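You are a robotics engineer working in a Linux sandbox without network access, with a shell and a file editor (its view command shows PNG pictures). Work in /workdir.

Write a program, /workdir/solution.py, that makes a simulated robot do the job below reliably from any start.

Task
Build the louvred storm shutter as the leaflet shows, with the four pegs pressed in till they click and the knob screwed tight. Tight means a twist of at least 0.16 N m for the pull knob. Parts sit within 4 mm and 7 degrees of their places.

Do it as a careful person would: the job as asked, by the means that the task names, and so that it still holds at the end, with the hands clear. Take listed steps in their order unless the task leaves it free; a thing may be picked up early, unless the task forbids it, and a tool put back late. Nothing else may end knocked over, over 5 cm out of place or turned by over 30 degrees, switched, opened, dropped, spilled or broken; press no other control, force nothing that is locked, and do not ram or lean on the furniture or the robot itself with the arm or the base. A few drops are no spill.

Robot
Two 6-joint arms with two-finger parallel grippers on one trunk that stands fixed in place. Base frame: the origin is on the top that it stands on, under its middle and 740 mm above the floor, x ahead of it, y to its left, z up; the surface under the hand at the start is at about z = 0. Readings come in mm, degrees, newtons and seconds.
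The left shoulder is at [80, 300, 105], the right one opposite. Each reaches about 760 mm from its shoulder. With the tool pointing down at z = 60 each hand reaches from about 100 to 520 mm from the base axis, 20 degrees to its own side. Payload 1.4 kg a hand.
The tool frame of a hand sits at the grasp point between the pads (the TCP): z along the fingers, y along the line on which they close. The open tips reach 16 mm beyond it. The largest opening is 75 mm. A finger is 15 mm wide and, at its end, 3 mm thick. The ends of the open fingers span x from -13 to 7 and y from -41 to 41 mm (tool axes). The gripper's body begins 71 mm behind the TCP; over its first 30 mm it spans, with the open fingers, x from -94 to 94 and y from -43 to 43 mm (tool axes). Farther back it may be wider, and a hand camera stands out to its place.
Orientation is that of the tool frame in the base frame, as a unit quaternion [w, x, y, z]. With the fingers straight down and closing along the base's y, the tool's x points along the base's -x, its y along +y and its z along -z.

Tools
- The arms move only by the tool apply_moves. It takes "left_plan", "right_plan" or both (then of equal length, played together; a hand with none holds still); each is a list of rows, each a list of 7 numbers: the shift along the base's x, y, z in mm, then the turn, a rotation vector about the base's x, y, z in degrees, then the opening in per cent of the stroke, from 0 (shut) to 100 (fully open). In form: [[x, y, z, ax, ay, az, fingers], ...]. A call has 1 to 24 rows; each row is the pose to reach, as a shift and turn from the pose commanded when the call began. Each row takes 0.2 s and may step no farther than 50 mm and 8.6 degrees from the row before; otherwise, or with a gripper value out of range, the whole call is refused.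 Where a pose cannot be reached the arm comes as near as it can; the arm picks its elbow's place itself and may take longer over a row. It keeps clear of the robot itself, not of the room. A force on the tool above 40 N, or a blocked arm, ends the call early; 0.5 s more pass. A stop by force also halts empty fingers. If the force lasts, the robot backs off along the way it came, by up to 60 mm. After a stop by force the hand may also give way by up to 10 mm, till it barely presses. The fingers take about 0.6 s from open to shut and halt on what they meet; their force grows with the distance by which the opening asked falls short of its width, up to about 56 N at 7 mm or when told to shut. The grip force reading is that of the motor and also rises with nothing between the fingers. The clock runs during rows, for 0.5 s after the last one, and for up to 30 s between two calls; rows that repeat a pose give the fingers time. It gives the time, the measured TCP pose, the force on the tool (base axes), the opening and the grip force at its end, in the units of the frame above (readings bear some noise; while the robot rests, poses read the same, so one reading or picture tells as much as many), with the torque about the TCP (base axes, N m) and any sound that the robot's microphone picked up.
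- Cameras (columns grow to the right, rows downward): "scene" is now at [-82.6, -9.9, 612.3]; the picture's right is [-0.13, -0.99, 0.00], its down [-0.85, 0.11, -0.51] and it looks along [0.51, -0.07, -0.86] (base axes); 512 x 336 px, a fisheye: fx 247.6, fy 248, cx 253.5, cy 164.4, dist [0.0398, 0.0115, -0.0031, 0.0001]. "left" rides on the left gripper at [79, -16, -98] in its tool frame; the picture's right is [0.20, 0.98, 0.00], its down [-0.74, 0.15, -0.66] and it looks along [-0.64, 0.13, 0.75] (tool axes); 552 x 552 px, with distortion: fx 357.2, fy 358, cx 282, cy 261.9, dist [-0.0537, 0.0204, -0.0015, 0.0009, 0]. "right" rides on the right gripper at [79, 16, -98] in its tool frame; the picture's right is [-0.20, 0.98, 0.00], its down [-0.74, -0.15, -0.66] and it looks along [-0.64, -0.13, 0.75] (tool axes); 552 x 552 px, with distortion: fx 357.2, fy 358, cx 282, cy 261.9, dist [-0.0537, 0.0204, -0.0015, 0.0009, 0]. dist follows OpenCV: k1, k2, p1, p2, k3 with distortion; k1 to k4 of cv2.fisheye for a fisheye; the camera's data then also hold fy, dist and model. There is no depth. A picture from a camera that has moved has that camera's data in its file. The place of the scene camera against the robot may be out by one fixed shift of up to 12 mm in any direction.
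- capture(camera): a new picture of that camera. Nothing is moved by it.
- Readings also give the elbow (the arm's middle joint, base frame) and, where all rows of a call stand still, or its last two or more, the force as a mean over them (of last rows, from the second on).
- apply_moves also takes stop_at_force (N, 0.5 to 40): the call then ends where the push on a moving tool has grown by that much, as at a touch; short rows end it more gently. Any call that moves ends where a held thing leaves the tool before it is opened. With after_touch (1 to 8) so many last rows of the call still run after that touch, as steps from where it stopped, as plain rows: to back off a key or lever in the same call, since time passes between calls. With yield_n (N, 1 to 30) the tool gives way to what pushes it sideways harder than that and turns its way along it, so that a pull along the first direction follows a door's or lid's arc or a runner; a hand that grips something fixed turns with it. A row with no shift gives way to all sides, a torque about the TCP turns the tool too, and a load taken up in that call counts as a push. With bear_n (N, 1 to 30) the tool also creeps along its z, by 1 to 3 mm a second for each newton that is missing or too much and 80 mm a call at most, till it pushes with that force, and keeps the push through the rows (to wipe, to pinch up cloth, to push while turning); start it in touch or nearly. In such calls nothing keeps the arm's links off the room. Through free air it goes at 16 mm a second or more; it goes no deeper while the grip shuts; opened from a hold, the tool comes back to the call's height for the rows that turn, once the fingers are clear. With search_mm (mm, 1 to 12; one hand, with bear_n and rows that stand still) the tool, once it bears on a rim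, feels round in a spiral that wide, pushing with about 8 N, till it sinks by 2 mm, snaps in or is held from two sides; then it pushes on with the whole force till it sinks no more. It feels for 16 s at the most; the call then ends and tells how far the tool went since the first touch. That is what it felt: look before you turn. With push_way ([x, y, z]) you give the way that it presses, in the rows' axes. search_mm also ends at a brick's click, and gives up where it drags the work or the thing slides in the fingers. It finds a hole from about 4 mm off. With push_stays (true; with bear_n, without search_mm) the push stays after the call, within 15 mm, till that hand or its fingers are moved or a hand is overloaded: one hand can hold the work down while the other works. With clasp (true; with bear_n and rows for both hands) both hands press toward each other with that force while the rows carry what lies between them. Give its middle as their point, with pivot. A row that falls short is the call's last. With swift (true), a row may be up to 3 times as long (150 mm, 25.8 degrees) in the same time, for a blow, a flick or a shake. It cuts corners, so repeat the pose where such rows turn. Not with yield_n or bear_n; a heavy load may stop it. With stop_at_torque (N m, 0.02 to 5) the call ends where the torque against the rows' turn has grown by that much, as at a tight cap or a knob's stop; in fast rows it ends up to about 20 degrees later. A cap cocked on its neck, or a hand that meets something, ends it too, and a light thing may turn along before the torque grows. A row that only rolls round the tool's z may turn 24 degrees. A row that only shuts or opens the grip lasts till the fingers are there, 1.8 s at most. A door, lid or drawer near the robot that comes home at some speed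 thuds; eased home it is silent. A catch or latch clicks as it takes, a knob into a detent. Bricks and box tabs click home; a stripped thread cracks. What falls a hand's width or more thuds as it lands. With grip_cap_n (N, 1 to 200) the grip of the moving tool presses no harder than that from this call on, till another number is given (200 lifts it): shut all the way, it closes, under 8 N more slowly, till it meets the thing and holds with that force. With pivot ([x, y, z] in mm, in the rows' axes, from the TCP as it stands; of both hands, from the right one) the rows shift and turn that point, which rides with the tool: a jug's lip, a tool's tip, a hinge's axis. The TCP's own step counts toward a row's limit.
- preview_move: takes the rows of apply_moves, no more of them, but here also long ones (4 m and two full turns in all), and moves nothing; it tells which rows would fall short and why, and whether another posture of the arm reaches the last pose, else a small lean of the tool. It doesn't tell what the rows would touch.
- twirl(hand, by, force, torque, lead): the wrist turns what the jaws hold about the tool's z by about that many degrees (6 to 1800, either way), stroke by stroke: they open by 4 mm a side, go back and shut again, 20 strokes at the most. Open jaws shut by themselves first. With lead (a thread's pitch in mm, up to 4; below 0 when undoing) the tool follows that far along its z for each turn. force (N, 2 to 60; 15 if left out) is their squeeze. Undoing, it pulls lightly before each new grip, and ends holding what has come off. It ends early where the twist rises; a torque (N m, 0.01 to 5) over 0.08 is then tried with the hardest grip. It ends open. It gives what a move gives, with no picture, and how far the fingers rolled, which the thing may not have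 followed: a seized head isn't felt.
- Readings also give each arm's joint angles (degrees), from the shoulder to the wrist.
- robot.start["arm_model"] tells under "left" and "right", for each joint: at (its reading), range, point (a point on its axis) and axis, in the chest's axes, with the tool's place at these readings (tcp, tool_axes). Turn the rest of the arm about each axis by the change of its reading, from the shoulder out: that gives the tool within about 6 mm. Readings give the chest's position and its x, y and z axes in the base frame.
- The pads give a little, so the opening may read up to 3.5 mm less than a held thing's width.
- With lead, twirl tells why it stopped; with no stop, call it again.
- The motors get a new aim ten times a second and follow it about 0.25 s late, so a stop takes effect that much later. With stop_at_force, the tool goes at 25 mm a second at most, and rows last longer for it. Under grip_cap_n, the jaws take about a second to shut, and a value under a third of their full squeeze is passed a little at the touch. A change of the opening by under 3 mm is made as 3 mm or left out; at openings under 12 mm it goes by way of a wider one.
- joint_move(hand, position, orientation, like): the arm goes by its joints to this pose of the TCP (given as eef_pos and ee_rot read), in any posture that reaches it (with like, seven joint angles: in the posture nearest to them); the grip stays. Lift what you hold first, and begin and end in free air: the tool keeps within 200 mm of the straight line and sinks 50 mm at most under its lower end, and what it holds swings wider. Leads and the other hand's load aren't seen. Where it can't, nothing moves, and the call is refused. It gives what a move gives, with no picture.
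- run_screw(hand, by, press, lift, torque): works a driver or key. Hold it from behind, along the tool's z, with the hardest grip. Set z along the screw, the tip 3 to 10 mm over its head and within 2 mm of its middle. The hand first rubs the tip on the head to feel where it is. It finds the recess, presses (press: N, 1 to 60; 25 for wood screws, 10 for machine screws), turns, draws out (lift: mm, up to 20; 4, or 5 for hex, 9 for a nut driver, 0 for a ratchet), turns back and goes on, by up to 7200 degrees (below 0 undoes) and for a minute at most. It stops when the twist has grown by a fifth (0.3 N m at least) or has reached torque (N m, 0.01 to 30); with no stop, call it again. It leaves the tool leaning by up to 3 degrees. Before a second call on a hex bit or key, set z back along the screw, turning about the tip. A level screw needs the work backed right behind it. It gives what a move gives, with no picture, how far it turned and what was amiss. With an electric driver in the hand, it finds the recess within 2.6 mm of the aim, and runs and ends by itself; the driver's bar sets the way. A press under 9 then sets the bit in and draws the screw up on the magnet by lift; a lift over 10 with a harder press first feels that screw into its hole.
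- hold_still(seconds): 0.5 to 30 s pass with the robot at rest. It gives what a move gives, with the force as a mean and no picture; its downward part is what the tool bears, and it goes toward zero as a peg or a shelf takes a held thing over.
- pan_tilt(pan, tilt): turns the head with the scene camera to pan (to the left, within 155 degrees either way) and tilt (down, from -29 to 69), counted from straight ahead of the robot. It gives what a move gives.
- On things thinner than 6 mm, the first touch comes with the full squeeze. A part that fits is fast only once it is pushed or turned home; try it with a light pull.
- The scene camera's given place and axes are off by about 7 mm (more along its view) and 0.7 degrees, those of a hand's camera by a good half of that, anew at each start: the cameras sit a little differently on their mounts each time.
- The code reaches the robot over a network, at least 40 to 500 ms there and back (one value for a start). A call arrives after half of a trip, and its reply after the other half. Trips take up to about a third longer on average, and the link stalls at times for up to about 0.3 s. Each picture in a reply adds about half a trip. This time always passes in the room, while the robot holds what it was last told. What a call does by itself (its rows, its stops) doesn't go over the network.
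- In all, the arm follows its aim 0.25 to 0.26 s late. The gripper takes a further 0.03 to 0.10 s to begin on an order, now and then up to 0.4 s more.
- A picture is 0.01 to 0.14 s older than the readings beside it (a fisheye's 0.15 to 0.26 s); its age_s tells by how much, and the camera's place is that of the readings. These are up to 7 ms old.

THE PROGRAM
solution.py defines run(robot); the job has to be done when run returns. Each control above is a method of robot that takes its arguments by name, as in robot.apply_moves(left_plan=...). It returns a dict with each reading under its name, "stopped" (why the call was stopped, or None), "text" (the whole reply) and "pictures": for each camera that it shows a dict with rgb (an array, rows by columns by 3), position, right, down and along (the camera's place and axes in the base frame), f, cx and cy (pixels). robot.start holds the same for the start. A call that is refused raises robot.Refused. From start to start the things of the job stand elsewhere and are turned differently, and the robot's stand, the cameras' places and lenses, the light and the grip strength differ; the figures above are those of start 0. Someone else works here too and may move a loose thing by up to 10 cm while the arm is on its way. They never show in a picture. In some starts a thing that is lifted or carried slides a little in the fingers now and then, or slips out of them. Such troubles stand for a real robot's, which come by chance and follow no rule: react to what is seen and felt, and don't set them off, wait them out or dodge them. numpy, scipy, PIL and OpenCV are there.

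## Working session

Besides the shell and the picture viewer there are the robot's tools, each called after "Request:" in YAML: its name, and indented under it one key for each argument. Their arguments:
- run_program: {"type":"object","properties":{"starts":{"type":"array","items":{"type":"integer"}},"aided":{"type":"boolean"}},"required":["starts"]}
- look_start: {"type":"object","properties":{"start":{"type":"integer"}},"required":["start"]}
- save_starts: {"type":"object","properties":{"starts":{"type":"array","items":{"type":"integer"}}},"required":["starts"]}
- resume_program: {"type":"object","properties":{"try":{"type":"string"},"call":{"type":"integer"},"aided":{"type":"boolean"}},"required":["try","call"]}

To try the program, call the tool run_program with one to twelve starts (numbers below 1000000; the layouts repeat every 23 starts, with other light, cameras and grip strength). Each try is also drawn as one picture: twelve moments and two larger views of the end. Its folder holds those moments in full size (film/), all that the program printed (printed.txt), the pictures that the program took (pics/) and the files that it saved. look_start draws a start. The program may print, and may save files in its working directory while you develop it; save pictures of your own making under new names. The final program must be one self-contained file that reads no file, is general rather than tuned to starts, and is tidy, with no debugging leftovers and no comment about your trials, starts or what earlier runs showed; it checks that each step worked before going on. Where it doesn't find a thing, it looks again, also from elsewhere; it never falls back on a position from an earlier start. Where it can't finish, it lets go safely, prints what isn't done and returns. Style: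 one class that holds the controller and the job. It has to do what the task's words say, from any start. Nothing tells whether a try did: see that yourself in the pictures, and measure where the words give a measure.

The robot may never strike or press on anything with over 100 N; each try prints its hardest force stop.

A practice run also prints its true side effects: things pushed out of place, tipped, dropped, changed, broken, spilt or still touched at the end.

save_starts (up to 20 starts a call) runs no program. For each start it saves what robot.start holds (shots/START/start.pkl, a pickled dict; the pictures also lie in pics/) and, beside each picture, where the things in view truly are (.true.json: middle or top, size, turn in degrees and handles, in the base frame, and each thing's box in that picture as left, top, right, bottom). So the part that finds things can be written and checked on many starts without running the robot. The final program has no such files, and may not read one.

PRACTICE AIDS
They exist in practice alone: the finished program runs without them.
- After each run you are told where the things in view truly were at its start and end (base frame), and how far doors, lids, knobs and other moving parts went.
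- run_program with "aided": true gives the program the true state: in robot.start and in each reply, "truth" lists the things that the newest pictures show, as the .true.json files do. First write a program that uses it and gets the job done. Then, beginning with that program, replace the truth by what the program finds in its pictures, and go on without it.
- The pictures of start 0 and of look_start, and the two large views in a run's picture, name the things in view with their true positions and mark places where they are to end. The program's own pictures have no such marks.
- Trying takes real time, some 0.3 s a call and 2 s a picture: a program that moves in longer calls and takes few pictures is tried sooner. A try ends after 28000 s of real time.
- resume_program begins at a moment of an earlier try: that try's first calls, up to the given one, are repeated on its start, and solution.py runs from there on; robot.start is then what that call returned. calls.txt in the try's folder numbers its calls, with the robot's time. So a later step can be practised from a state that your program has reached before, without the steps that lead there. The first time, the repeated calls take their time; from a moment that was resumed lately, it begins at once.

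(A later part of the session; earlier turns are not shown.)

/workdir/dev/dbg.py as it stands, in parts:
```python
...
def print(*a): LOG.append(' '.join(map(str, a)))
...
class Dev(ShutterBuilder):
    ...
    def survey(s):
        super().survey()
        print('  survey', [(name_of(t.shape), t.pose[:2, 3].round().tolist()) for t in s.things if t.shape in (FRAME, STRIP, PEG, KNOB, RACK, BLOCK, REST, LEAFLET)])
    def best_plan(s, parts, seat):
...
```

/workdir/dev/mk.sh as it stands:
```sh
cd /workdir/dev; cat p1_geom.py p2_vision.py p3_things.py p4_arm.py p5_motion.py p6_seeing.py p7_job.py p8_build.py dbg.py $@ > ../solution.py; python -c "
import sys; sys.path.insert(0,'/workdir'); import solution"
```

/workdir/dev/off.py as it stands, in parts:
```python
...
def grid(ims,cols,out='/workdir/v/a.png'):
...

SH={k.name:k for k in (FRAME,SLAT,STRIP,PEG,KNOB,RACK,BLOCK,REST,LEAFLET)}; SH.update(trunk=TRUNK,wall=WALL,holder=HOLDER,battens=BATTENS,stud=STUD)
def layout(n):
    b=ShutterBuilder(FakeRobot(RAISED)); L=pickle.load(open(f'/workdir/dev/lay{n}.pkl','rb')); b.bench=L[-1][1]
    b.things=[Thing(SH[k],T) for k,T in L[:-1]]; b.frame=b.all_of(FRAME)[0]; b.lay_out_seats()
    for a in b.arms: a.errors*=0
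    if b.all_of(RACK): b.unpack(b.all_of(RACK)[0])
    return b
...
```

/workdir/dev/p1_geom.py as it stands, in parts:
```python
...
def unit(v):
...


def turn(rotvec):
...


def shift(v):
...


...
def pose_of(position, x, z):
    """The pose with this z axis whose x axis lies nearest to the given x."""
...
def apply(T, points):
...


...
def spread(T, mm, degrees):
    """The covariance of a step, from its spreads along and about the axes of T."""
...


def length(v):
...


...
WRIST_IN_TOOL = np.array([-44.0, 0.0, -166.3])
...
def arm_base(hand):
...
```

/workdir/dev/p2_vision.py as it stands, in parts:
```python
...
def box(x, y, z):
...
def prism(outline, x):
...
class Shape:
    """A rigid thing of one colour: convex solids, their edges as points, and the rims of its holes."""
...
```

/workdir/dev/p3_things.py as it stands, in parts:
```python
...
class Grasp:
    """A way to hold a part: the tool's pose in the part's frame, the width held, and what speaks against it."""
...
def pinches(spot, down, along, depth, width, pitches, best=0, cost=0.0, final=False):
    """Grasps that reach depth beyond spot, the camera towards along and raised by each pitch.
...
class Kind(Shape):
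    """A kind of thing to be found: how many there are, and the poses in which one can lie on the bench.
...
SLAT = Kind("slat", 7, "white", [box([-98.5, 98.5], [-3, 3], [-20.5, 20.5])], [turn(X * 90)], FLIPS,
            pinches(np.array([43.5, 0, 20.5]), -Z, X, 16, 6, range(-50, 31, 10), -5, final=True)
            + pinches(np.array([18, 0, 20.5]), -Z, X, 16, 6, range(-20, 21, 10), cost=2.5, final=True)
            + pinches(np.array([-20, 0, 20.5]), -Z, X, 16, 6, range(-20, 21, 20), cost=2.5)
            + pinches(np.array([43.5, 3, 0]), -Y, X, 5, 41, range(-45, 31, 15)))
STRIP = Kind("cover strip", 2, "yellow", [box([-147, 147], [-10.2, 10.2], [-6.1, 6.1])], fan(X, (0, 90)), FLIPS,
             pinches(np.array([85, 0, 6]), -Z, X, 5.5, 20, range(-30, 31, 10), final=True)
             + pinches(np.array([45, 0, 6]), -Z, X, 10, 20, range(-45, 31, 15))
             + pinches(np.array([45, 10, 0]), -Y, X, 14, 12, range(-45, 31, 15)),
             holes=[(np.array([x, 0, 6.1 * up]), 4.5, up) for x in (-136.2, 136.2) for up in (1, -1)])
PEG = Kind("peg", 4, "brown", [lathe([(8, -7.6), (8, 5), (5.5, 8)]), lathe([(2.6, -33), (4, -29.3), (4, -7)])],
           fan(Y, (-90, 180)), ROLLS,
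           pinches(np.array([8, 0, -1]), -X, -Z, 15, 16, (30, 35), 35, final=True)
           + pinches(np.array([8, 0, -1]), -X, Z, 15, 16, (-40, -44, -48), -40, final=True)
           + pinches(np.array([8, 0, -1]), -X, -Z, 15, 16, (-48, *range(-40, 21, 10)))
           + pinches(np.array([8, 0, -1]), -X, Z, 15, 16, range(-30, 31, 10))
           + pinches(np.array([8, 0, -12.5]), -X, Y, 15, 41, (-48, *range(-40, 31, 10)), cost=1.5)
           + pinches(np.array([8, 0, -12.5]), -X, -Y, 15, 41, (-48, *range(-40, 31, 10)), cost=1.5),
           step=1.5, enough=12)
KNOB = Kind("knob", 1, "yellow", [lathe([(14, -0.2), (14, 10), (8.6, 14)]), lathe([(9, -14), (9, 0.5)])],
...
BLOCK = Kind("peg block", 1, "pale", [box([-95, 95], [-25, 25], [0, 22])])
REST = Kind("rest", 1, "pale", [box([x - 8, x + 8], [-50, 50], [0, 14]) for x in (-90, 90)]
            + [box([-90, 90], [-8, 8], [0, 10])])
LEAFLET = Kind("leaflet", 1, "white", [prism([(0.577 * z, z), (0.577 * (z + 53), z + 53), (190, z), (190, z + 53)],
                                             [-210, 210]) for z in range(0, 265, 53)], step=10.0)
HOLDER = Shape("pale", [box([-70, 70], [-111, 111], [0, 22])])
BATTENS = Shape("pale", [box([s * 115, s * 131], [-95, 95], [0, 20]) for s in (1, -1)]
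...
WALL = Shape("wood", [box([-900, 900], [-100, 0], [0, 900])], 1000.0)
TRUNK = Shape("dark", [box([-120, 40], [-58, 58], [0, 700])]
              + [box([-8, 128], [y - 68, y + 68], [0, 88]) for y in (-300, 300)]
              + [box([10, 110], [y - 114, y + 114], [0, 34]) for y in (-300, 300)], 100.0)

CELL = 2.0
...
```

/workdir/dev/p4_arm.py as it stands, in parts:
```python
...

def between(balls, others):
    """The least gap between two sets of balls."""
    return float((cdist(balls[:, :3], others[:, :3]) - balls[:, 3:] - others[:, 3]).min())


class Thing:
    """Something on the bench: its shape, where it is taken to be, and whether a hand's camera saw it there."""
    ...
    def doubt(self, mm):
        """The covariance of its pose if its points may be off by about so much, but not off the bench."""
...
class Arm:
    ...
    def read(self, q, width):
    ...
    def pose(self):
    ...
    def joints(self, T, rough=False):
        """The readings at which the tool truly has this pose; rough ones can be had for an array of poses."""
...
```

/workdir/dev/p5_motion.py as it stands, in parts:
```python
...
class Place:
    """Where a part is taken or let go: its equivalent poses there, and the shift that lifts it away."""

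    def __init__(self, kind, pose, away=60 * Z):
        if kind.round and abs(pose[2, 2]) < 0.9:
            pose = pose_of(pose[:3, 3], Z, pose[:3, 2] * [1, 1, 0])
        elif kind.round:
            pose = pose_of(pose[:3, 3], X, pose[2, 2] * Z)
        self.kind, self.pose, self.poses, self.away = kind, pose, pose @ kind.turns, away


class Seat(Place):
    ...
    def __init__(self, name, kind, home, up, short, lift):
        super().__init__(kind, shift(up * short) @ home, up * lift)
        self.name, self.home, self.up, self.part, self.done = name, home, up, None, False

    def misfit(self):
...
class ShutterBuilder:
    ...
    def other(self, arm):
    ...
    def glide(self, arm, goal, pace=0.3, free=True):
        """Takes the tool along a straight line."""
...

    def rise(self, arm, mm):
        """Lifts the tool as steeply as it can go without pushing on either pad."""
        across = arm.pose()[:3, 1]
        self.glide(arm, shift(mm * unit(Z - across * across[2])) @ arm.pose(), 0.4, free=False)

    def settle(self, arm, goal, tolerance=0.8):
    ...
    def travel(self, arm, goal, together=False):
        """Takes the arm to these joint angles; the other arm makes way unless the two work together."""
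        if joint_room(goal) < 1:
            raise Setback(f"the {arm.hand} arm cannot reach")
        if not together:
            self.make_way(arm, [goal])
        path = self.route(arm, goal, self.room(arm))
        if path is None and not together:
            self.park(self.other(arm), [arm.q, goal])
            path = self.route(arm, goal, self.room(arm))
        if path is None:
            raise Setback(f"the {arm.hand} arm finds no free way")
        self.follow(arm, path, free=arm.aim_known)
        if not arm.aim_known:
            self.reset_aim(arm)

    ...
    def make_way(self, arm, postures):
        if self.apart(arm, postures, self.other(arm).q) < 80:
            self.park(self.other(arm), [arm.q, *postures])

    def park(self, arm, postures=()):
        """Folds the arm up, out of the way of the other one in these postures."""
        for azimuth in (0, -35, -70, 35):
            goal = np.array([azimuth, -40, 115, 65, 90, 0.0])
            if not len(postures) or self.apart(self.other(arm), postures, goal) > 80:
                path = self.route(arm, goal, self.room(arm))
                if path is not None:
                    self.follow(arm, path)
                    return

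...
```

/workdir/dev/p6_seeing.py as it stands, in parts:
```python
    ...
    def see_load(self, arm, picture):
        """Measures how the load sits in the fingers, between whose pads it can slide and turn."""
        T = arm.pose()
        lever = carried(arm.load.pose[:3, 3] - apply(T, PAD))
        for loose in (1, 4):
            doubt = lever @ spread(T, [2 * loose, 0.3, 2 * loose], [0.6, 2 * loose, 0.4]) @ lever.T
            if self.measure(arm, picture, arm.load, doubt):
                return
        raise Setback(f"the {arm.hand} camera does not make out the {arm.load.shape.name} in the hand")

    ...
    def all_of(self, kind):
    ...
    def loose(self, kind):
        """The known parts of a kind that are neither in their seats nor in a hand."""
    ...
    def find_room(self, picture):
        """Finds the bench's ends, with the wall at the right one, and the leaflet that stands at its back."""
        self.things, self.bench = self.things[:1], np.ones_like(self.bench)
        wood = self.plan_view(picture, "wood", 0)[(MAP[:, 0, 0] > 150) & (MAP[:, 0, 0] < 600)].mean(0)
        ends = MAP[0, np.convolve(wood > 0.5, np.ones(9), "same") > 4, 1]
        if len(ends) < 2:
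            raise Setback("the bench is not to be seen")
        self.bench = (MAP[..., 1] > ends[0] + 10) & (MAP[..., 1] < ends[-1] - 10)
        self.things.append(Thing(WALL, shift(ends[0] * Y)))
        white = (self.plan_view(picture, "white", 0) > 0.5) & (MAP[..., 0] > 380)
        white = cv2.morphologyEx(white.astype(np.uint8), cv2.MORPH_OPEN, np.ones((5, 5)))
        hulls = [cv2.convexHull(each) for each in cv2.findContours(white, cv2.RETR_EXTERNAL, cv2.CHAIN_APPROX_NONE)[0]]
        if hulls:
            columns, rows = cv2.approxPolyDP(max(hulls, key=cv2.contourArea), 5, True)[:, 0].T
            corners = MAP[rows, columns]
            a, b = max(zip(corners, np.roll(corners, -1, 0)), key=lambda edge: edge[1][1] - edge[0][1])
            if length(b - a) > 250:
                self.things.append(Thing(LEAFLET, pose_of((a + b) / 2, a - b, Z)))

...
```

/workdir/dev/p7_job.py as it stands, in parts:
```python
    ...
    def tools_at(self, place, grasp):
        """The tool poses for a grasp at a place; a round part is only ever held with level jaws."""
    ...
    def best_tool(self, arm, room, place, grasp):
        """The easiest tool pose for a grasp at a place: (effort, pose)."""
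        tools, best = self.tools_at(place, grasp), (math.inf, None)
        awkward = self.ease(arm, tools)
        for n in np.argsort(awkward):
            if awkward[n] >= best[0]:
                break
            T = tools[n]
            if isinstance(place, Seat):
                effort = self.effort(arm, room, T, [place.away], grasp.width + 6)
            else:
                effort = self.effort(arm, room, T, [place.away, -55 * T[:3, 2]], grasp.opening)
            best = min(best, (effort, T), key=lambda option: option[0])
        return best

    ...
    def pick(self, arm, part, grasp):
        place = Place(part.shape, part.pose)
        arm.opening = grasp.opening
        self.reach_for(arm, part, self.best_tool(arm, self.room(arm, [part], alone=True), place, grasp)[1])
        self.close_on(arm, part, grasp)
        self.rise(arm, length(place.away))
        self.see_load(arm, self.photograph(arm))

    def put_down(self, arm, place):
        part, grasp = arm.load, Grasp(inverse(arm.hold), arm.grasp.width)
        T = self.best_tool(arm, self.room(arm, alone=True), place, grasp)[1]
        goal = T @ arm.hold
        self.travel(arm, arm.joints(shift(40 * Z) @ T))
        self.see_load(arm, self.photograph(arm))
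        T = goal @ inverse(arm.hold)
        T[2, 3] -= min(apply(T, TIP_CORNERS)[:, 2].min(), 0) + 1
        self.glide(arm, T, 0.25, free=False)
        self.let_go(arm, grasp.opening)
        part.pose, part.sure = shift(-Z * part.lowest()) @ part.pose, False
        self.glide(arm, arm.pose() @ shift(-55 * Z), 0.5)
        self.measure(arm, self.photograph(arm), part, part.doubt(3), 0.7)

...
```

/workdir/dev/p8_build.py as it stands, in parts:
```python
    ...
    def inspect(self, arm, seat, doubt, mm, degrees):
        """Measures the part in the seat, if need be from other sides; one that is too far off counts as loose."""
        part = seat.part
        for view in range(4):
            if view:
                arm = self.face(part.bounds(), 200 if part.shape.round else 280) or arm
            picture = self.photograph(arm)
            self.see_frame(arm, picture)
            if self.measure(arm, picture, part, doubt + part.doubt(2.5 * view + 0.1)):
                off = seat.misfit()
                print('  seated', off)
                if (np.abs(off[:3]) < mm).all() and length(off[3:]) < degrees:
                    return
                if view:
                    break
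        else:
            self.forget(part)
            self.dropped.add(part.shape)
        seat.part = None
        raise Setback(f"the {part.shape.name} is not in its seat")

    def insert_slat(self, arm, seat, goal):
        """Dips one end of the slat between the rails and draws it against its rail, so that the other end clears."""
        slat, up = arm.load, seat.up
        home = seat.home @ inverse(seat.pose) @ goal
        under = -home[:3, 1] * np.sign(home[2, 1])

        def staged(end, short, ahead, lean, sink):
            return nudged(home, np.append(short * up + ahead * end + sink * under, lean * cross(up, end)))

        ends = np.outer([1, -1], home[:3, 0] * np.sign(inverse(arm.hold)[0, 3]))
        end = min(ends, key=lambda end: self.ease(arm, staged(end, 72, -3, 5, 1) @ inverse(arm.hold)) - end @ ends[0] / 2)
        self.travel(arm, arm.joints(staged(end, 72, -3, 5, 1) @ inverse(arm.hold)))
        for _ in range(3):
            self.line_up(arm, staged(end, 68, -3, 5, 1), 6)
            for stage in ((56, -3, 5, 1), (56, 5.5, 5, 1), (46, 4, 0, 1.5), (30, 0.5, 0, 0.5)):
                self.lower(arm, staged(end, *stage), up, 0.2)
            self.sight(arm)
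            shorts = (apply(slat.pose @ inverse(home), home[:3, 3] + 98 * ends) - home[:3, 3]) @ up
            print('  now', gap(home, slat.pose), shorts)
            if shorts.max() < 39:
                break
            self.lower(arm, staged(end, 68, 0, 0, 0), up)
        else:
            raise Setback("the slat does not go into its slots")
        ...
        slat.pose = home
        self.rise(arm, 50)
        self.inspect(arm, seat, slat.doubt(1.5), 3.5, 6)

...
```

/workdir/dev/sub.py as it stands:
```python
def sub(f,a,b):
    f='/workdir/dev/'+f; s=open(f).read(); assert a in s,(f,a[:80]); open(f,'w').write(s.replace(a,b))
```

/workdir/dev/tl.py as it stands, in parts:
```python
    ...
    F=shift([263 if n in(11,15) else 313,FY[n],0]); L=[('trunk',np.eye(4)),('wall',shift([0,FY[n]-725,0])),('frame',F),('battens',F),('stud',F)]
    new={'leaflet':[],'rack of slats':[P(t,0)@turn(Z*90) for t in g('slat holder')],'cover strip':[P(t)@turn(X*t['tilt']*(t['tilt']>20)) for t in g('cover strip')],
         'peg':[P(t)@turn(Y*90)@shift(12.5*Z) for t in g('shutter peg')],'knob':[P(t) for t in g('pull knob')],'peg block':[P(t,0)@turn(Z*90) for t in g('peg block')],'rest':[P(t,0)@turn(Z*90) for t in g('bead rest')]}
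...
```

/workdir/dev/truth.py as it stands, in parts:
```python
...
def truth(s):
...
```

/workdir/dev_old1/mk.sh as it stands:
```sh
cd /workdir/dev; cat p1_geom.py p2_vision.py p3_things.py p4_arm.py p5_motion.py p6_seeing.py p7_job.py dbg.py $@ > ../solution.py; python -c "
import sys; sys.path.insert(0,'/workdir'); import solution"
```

View /workdir/v/a.png

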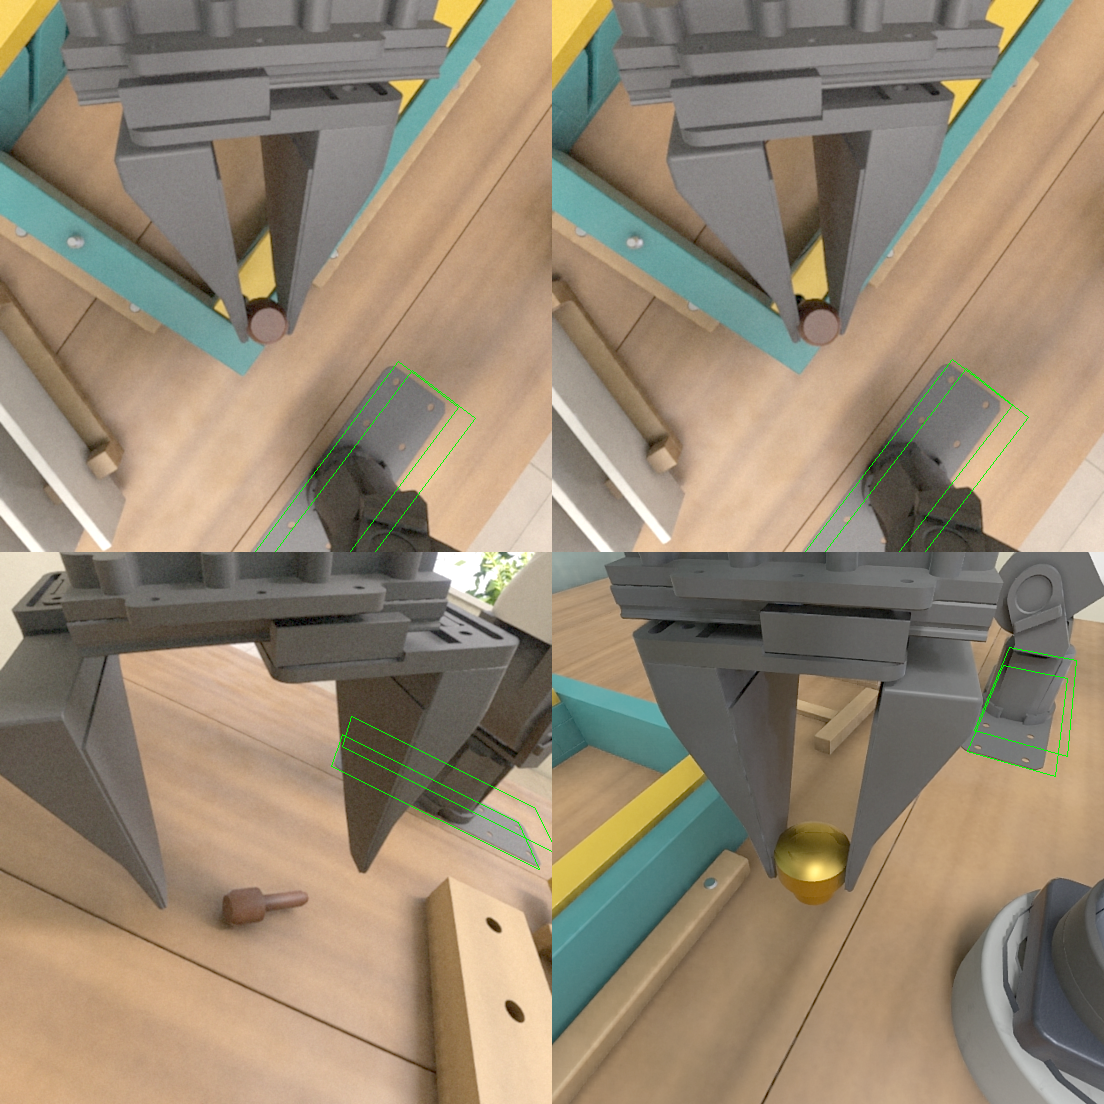

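```bash
cd /workdir/dev; grep -n "\.away\|LEAFLET" p*.py | grep -v p2_old | cut -c1-150; python - <<'E'
from sub import sub
sub('p3_things.py','''LEAFLET = Kind("leaflet", 1, "white", [prism([(0.577 * z, z), (0.577 * (z + 53), z + 53), (190, z), (190, z + 53)],
                                             [-210, 210]) for z in range(0, 265, 53)], step=10.0)
''','''LEAFLET = Shape("white", [box([-215, 215], [-5, 120], [0, 312])], 1000.0)
''')
sub('p3_things.py','''TRUNK = Shape("dark", [box([-120, 40], [-58, 58], [0, 700])]
              + [box([-8, 128], [y - 68, y + 68], [0, 88]) for y in (-300, 300)]
              + [box([10, 110], [y - 114, y + 114], [0, 34]) for y in (-300, 300)], 100.0)
''','''TRUNK = Shape("dark", [box([-120, 40], [-58, 58], [0, 700])]
              + [box([5, 115], [y - 55, y + 55], [0, 88]) for y in (-300, 300)], 100.0)
''')
sub('p6_seeing.py',"pose_of((a + b) / 2, a - b, Z)))","pose_of((a + b) / 2, a - b, Z) @ turn(X * -30)))")
sub('p3_things.py','''             + pinches(np.array([45, 10, 0]), -Y, X, 14, 12, range(-45, 31, 15)),
''','''             + pinches(np.array([45, 10, 0]), -Y, X, 14, 12, range(-45, 31, 15))
             + pinches(np.array([132, 0, 6]), -Z, X, 10, 20, (-48, -35, -20, 0, 20), -20, cost=2)
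             + pinches(np.array([132, 10, 0]), -Y, X, 14, 12, (-48, -35, -20, 0, 20), -20, cost=2),
''')
sub('p3_things.py','''(-48, *range(-40, 31, 10)), cost=1.5),
           step''','''(-48, *range(-40, 31, 10)), cost=1.5)
           + pinches(np.array([8, 0, -27]), -X, -Z, 15, 8, (-49,), cost=3),
           step''')
sub('p5_motion.py','''    """Where a part is taken or let go: its equivalent poses there, and the shift that lifts it away."""

    def __init__(self, kind, pose, away=60 * Z):''','''    """Where a part is taken or let go, with its equivalent poses there."""

    def __init__(self, kind, pose):''')
sub('p5_motion.py','''        self.kind, self.pose, self.poses, self.away = kind, pose, pose @ kind.turns, away
''','''        self.kind, self.pose, self.poses = kind, pose, pose @ kind.turns

    def away(self, T):
        """The shift by which a tool at T lifts the part away: a slat out of its slot, others backwards too."""
        return 60 * steepest(T) if self.kind is SLAT else 30 * (Z - T[:3, 2])
''')
sub('p5_motion.py','''        super().__init__(kind, shift(up * short) @ home, up * lift)
        self.name, self.home, self.up, self.part, self.done = name, home, up, None, False
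''','''        super().__init__(kind, shift(up * short) @ home)
        self.name, self.home, self.up, self.lift, self.part, self.done = name, home, up, lift, None, False

    def away(self, T):
        return self.up * self.lift
''')
sub('p5_motion.py','''    def rise(self, arm, mm):
        """Lifts the tool as steeply as it can go without pushing on either pad."""
        across = arm.pose()[:3, 1]
        self.glide(arm, shift(mm * unit(Z - across * across[2])) @ arm.pose(), 0.4, free=False)
''','''    def rise(self, arm, step):
        self.glide(arm, shift(step) @ arm.pose(), 0.4, free=False)
''')
sub('p4_arm.py','''def between(balls''','''def steepest(T):
    """The steepest way up for a tool at T in the plane of its pads."""
    return unit(Z - T[:3, 1] * T[2, 1])


def between(balls''')
sub('p8_build.py',"        self.rise(arm, 50)\n        self.inspect(arm, seat, slat.doubt(1.5), 3.5, 6)","        self.rise(arm, 50 * up)\n        self.inspect(arm, seat, spread(home, [0.7, 0.7, 2], [1, 1.5, 0.5]), [10, 4, 3.5], [12, 2.5, 3])")
sub('p8_build.py',"self.rise(arm, 50)","self.rise(arm, 50 * steepest(arm.pose()))")
sub('p8_build.py',"if (np.abs(off[:3]) < mm).all() and length(off[3:]) < degrees:","if (np.abs(off[:3]) < mm).all() and (np.abs(off[3:]) < degrees).all():")
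sub('p7_job.py',"self.rise(arm, length(place.away))","self.rise(arm, place.away(arm.pose()))")
sub('p7_job.py',"[place.away], grasp","[place.away(T)], grasp")
sub('p7_job.py',"[place.away, -55","[place.away(T), -55")
sub('p7_job.py',"self.travel(arm, arm.joints(shift(40 * Z) @ T))","self.travel(arm, arm.joints(shift(0.7 * place.away(T)) @ T))")
sub('p5_motion.py','''            self.make_way(arm, [goal])''','''            self.make_way(arm, np.linspace(arm.q, goal, 5)[1:])''')
sub('p5_motion.py',"self.other(arm).q) < 80:","self.other(arm).q) < 100:")
sub('p5_motion.py',"postures, goal) > 80:","postures, goal) > 100:")
s=open('off.py').read()
s=s.replace("RACK,BLOCK,REST,LEAFLET)}; SH.update(","RACK,BLOCK,REST)}; SH.update(leaflet=LEAFLET,").replace("Thing(SH[k],T) for k,T","Thing(SH[k],T@turn(X*-30*(k=='leaflet'))) for k,T")
open('off.py','w').write(s)
s=open('dbg.py').read().replace("BLOCK, REST, LEAFLET)]","BLOCK, REST, LEAFLET)]"); open('dbg.py','w').write(s)
E
for a in "0 11 498,-174" "0 12 17,-169" "1 12 683,-623" "6 13 642,-637" "11 7 552,-689" "11 9 444,-791" "13 9 69,-421" "18 8 590,-597" "22 8 298,-281"; do echo "== $a"; python t24.py $a | grep pick | sed 's/[0-9]*:[0-9.]*\/inf//g; s/  */ /g'; done
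```

```text
p3_things.py:119:LEAFLET = Kind("leaflet", 1, "white", [prism([(0.577 * z, z), (0.577 * (z + 53), z + 53), (190, z), (190, z + 53)],
p5_motion.py:17:        self.kind, self.pose, self.poses, self.away = kind, pose, pose @ kind.turns, away
p6_seeing.py:113:        big = [thing for thing in self.things if thing.shape in (LEAFLET, TRUNK, FRAME)]
p6_seeing.py:165:            if thing.shape in (LEAFLET, TRUNK):
p6_seeing.py:166:                covered |= picture.hidden(points, [(thing.shape, thing.pose)], 0, 12 if thing.shape is LEAFLET else 25)
p6_seeing.py:252:                self.things.append(Thing(LEAFLET, pose_of((a + b) / 2, a - b, Z)))
p7_job.py:18:                effort = self.effort(arm, room, T, [place.away], grasp.width + 6)
p7_job.py:20:                effort = self.effort(arm, room, T, [place.away, -55 * T[:3, 2]], grasp.opening)
p7_job.py:159:        self.rise(arm, length(place.away))
== 0 11 498,-174
pick left 
pick right 0:3.0/10.2 1:2.7/10.1 2:0.6/7.1 3:0.6/7.3 4:0.6/7.6 12:4.0/11.0 13:0.6/6.6 14:0.7/6.5 15:0.8/9.2 21:0.4/1.1 22:0.4/8.1 24:0.4/1.2 27:0.4/1.2 
== 0 12 17,-169
pick left 18:1.1/1.5 19:1.0/1.3 
pick right 0:0.7/1.3 1:0.7/1.4 8:1.0/2.0 9:0.9/1.6 10:0.8/1.3 11:0.7/1.2 12:0.6/1.2 14:1.5/2.9 15:0.9/1.8 16:0.9/1.5 17:0.8/1.3 18:0.7/1.2 19:0.6/1.3 
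== 1 12 683,-623
pick left 
pick right 
== 6 13 642,-637
pick left 
pick right 1:1.4/1.8 2:3.5/3.6
== 11 7 552,-689
pick left 
pick right 
== 11 9 444,-791
pick left 
pick right 5:1.5/1.9 
== 13 9 69,-421
pick left 
pick right 18:0.6/2.9 19:0.6/5.0 20:0.5/1.2 21:0.5/1.4 22:0.5/1.3 23:0.5/1.3 24:0.5/1.4 25:0.5/1.3 26:0.5/1.3 27:0.5/1.4 28:0.5/1.3 
== 18 8 590,-597
pick left 
pick right 
== 22 8 298,-281
pick left 21:0.9/1.4 
pick right 21:0.8/3.1 
```

```bash
cd /workdir/dev; python - <<'E'
from off import *
for n,kind,xy in ((1,PEG,(683,-623)),(11,STRIP,(552,-689)),(18,STRIP,(590,-597))):
    b=layout(n); part=min(b.loose(kind),key=lambda p:length(p.pose[:2,3]-xy)); a=b.arms[1]; pl=Place(kind,part.pose); o=[]
    for gi,g in enumerate(kind.grasps):
        for T in b.tools_at(pl,g):
            if T[2,2]>=0: continue
            w=apply(T,WRIST_IN_TOOL)-arm_base('right'); az=np.arctan2(w[1],w[0]); out=np.array([np.cos(az),np.sin(az),0]); pitch=np.arctan2(T[2,2],T[:3,2]@out)
            d=np.hypot(np.hypot(*w[:2])-20-74*np.cos(pitch),w[2]-74*np.sin(pitch)); o.append((d.round(1),gi,a.joints(T,rough=True).round(),T[:3,3].round()))
    print(n,*sorted(o,key=lambda x:x[0])[:4],sep='\n')
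E
```

```text
1
(np.float64(509.0), 38, array([-25.,  69.,  33.,  30., 100.,   9.]), array([ 656., -602.,   16.]))
(np.float64(530.1), 19, array([ -25.,   nan,   nan,   nan,   96., -169.]), array([ 679., -619.,   16.]))
(np.float64(537.7), 5, array([-26.,  nan,  nan,  nan,  99.,   8.]), array([ 677., -618.,   16.]))
(np.float64(569.8), 18, array([ -26.,   nan,   nan,   nan,   94., -168.]), array([ 680., -620.,   17.]))
11
(np.float64(308.5), 25, array([-50.,  57., 120., -88.,  74., -90.]), array([ 420., -727.,    6.]))
(np.float64(315.9), 26, array([-44.,  58., 118., -86.,  95., -90.]), array([ 421., -726.,    6.]))
(np.float64(316.1), 24, array([-56.,  58., 118., -86.,  55., -90.]), array([ 419., -728.,    6.]))
(np.float64(341.5), 13, array([-43.,  60., 111., -81.,  71., -90.]), array([ 500., -697.,    6.]))
18
(np.float64(363.3), 17, array([-32.,  62., 104., -76.,  79., -90.]), array([ 574., -638.,    6.]))
(np.float64(373.2), 18, array([-27.,  63., 101., -74.,  99., -90.]), array([ 575., -636.,    6.]))
(np.float64(405.7), 28, array([-40.,  67.,  90., -67.,  76., -90.]), array([ 565., -724.,    6.]))
(np.float64(550.8), 7, array([-16.,  nan,  nan,  nan, 134.,  75.]), array([ 595., -546.,   17.]))
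```

```bash
cd /workdir/dev; python - <<'E'
from off import *
from truth import truth
for n,kind,xy in ((11,STRIP,(552,-689)),(18,STRIP,(590,-597))):
    b=layout(n); part=min(b.loose(kind),key=lambda p:length(p.pose[:2,3]-xy)); a=b.arms[1]; pl=Place(kind,part.pose); o=[]
    for gi,g in enumerate(kind.grasps):
        for T in b.tools_at(pl,g):
            if T[2,2]>=-.1: continue
            w=apply(T,WRIST_IN_TOOL)-arm_base('right'); az=np.arctan2(w[1],w[0]); out=np.array([np.cos(az),np.sin(az),0]); pitch=np.arctan2(T[2,2],T[:3,2]@out)
            d=np.hypot(np.hypot(*w[:2])-20-74*np.cos(pitch),w[2]-74*np.sin(pitch)); o.append((float(d.round(1)),gi,a.joints(T,rough=True).round().tolist(),T[:3,3].round().tolist()))
    print(n,*sorted(o,key=lambda x:x[0])[:4],sep='\n')
for n in (1,11,18): print([(t['centre'],t['yaw']) for t in truth(n) if t['name']=='leaflet'],layout(n).all_of(LEAFLET)[0].pose[:3,[0,3]].T.round(2).tolist())
ims=[cv2.resize(cv2.imread(sorted(glob.glob(f'/workdir/shots/{n}/pics/*scene.png'))[0])[0:200,180:500],None,fx=1.6,fy=1.6,interpolation=cv2.INTER_CUBIC) for n in (1,11,18)]
grid(ims,3)
E
```

```text
11
(529.5, 19, [-60.0, nan, nan, nan, 43.0, -76.0], [423.0, -739.0, 17.0])
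(542.5, 20, [-56.0, nan, nan, nan, 56.0, -74.0], [424.0, -738.0, 18.0])
(543.0, 7, [-50.0, nan, nan, nan, 48.0, -64.0], [504.0, -707.0, 17.0])
(559.2, 0, [-50.0, nan, nan, nan, 62.0, -68.0], [468.0, -721.0, 23.0])
18
(550.8, 7, [-16.0, nan, nan, nan, 134.0, 75.0], [595.0, -546.0, 17.0])
(552.6, 19, [-7.0, nan, nan, nan, 138.0, 89.0], [604.0, -459.0, 17.0])
(556.0, 20, [-10.0, nan, nan, nan, 125.0, 85.0], [604.0, -461.0, 18.0])
(559.2, 12, [-22.0, nan, nan, nan, 119.0, -108.0], [586.0, -637.0, 17.0])
[([631.0, -238.0, 133.0], -85.0)] [[0.0, -1.0, 0.0], [625.0, -350.0, 0.0]]
[([643.0, -294.0, 133.0], -97.0)] [[0.0, -1.0, 0.0], [625.0, -300.0, 0.0]]
[] [[0.0, -1.0, 0.0], [625.0, -250.0, 0.0]]
```

View /workdir/v/a.png

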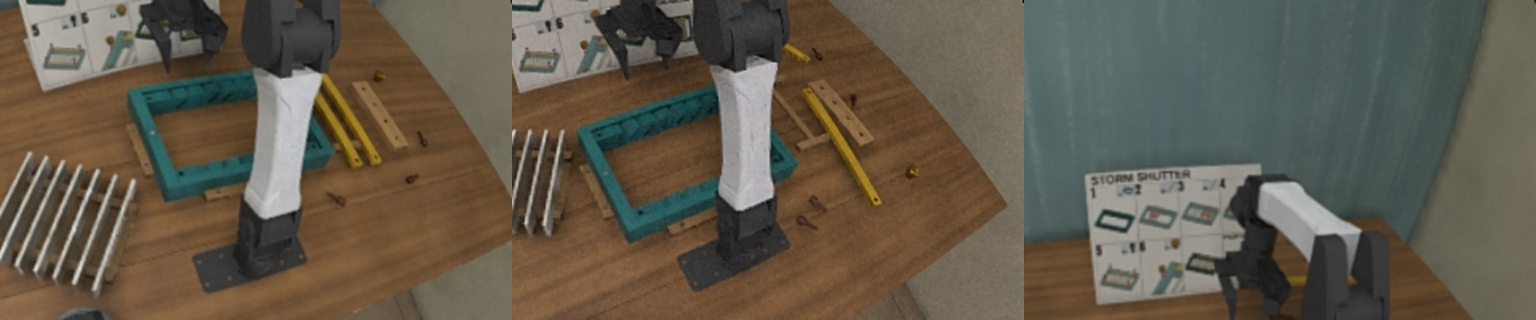

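```bash
cd /workdir/dev; python - <<'E'
from sub import sub
sub('p3_things.py','''(-48, -35, -20, 0, 20), -20, cost=2),
''','''(-48, -35, -20, 0, 20), -20, cost=2)
             + [Grasp(turn(X * slant) @ grasp.pose, 21, 4, False) for slant in (-16, 16) for x in (45, 132)
                for grasp in pinches(np.array([x, 0, 6]), -Z, X, 7.5, 20, (-35, -15))],
''')
sub('p6_seeing.py',"[0.6, 2 * loose, 0.4]","[0.6 * loose ** 2, 2 * loose, 0.4]")
s=open('tl.py').read()
s=s.replace("new={'leaflet':[],","new={'leaflet':[P(t,0)@shift(-77*Y) for t in g('leaflet')],")
open('tl.py','w').write(s)
E
python tl.py; (python t15.py 0 1 2 3 4 5 6 7 8 9 10 11 > /tmp/a.txt 2>&1 &  python t15.py 12 13 14 15 16 17 18 19 20 21 22 > /tmp/b.txt 2>&1; wait); cat /tmp/a.txt /tmp/b.txt | cut -c1-220
```

```text
 0: L5>R4 L5>R4 L5>R4 L5>R4 L5>R4 L5>R4 L5>R4 | R10>@>R2 R5 | R1 R10>@>R1 R17>@>R1 R2 | R6>@>L0 10s
 1: R4 R4 R3 R3 R2 R2 L4>R1 | R3 R2 | R16>@>R1 R24>@>R1 R6>@>L1 FAIL[ 683. -623.] | R3>@>R0 16s
 2: R4 R4 R4 R4 L5>R4 L5>R3 L4>R2 | R3 R3 | R1 R2 R2 R26>@>R1 | R0 3s
 3: R4 R3 R9 R9 L5>R4 L5>R3 L4>R2 | R3 R5 | R1 R2 R0 R0 | R5>@>R0 7s
 4: R4 R4 R4 R4 R9 R3 R2 | R3 R3 | R10>@>R1 R9>@>R1 R7>@>L1 R34>@>R0 | R5>@>R0 20s
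 5: R5 R5 R5 L5>R4 L5>R4 L5>R3 L5>R2 | R3 R3 | R2 R2 R15>@>R2 R34>@>R2 | R2>@>R0 12s
 6: R3 R3 L2>R5 L2>R5 L5>R4 L4>R3 L4>R2 | R4 R2 | R0 R0 R9>@>L2 R7>@>R0 | R1>@>R0 14s
 7: R3 R2 R1 L5>R4 L5>R4 L5>R4 L5>R4 | R2 R2 | R3 R10>@>R1 R9>@>L1 R8>@>L0 | R0 8s
 8: L3 L2 L1 L1 L0 L5>R4 L3>R6 | R0 R16>L2 | R0 R24>@>R1 R33>@>R0 R25>@>R1 | R5>@>L0 12s
 9: L1 L0 L5>R4 L3>R6 L3>R6 L3>R6 L3>R6 | R1 R11>@>R3 | R1 R10>@>R0 R9>@>L2 R25>@>R1 | R7>@>L0 19s
10: L4 L3 L3 L3 L2 L1 L1 | L3 R1 | L3 R9>@>L2 L9>@>L1 R25>@>L2 | R2>@>L0 17s
11: R11 R11 R11 R10 L4>R9 L4>R2 L4>R1 | R3 R35>@>L0 | R3 R1 R25>@>R1 R5>@>R0 | R0 8s
12: L1 L0 L3>R6 L3>R6 L3>R6 L3>R6 L3>R6 | R1 R3 | R2>@>R0 R33>@>R2 R25>@>R1 R8>@>L3 | R6>@>L0 19s
13: R3 R2 L5>R4 L5>R4 L5>R4 L6>R4 L12>R4 | R3 R2 | R25>@>R1 R34>@>R2 R8>@>L2 - R0 13s
14: R4 R4 R4 R4 R4 L5>R3 L4>R2 | R3 R3 | R2 R2 R2 R25>@>R1 | R0 3s
15: R5 R6 R7 L4>R12 L6>R11 L6>R11 L5>R10 | R3 R8>@>L2 | R4 R16>@>R1 R9>@>L2 R8>@>L0 | R6>@>R0 20s
16: L2 L1 L0 L5>R4 L5>R4 L5>R4 L3>R6 | R1 R2 | R1 R2 R10>@>R0 R14>@>R2 | R6>@>L0 9s
17: R2 R1 R1 R1 L5>R4 L5>R4 L5>R4 | R3 R4 | R10>@>R1 R9>@>R0 R9>@>L1 R8>@>L0 | R0 13s
18: R5 R5 R4 R4 R9 L5>R3 L4>R2 | R3 R29>@>R3 | R2 R1 R24>@>R2 R16>@>R2 | R0 9s
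19: R5 R5 R11 R11 R4 R4 R9 | R3 R3 | R10>@>R1 R10>@>R1 R9>@>L2 R26>@>R1 | R4>@>R0 15s
20: L1 L5>R4 L6>R4 L11>R4 L11>R4 L6>R4 L5>R4 | R1 R10>@>R2 | L2 R1 R7>@>R0 R7>@>L3 | R7>@>L0 10s
21: R4 R4 R4 R4 R4 L5>R3 L5>R2 | R2 R6 | R10>@>R1 R24>@>R1 - - R5>@>R0 9s
22: R0 R0 L3>R6 L5>R4 L5>R4 L5>R4 L5>R4 | R3 R30>@>R2 | R4 R34>@>R2 R8>@>L2 - R4>@>L0 7sTraceback (most recent call last):
  File "/workdir/dev/tl.py", line 18, in <module>
    if kk==k and len(v)<SH[k].count and all(length(O[:2,3]-V[:2,3])>45 for V in v) and O[0,3]>-30: v.append(O)
                        ^^^^^^^^^^^
AttributeError: 'Shape' object has no attribute 'count'
```

```bash
cd /workdir/dev; sed -i "s/len(v)<SH\[k\].count/len(v)<getattr(SH[k],'count',1)/" tl.py; python tl.py; python t15.py 0 1 11 | cut -c1-220; sh mk.sh
```

```text
 0: L5>R4 L5>R4 L5>R4 L5>R4 L5>R4 L5>R4 L5>R4 | R10>@>R2 R5 | R1 R10>@>R1 R17>@>R1 R2 | R6>@>L0 13s
 1: R4 R4 R3 R3 R2 R2 L4>R1 | R3 R2 | R16>@>R1 R24>@>R1 R6>@>L1 R38>@>R0 | R3>@>R0 14s
11: R11 R11 R11 R10 L4>R9 L4>R2 L4>R1 | R3 R35>@>L0 | R3 R1 R25>@>R1 R5>@>R0 | R0 9s
```

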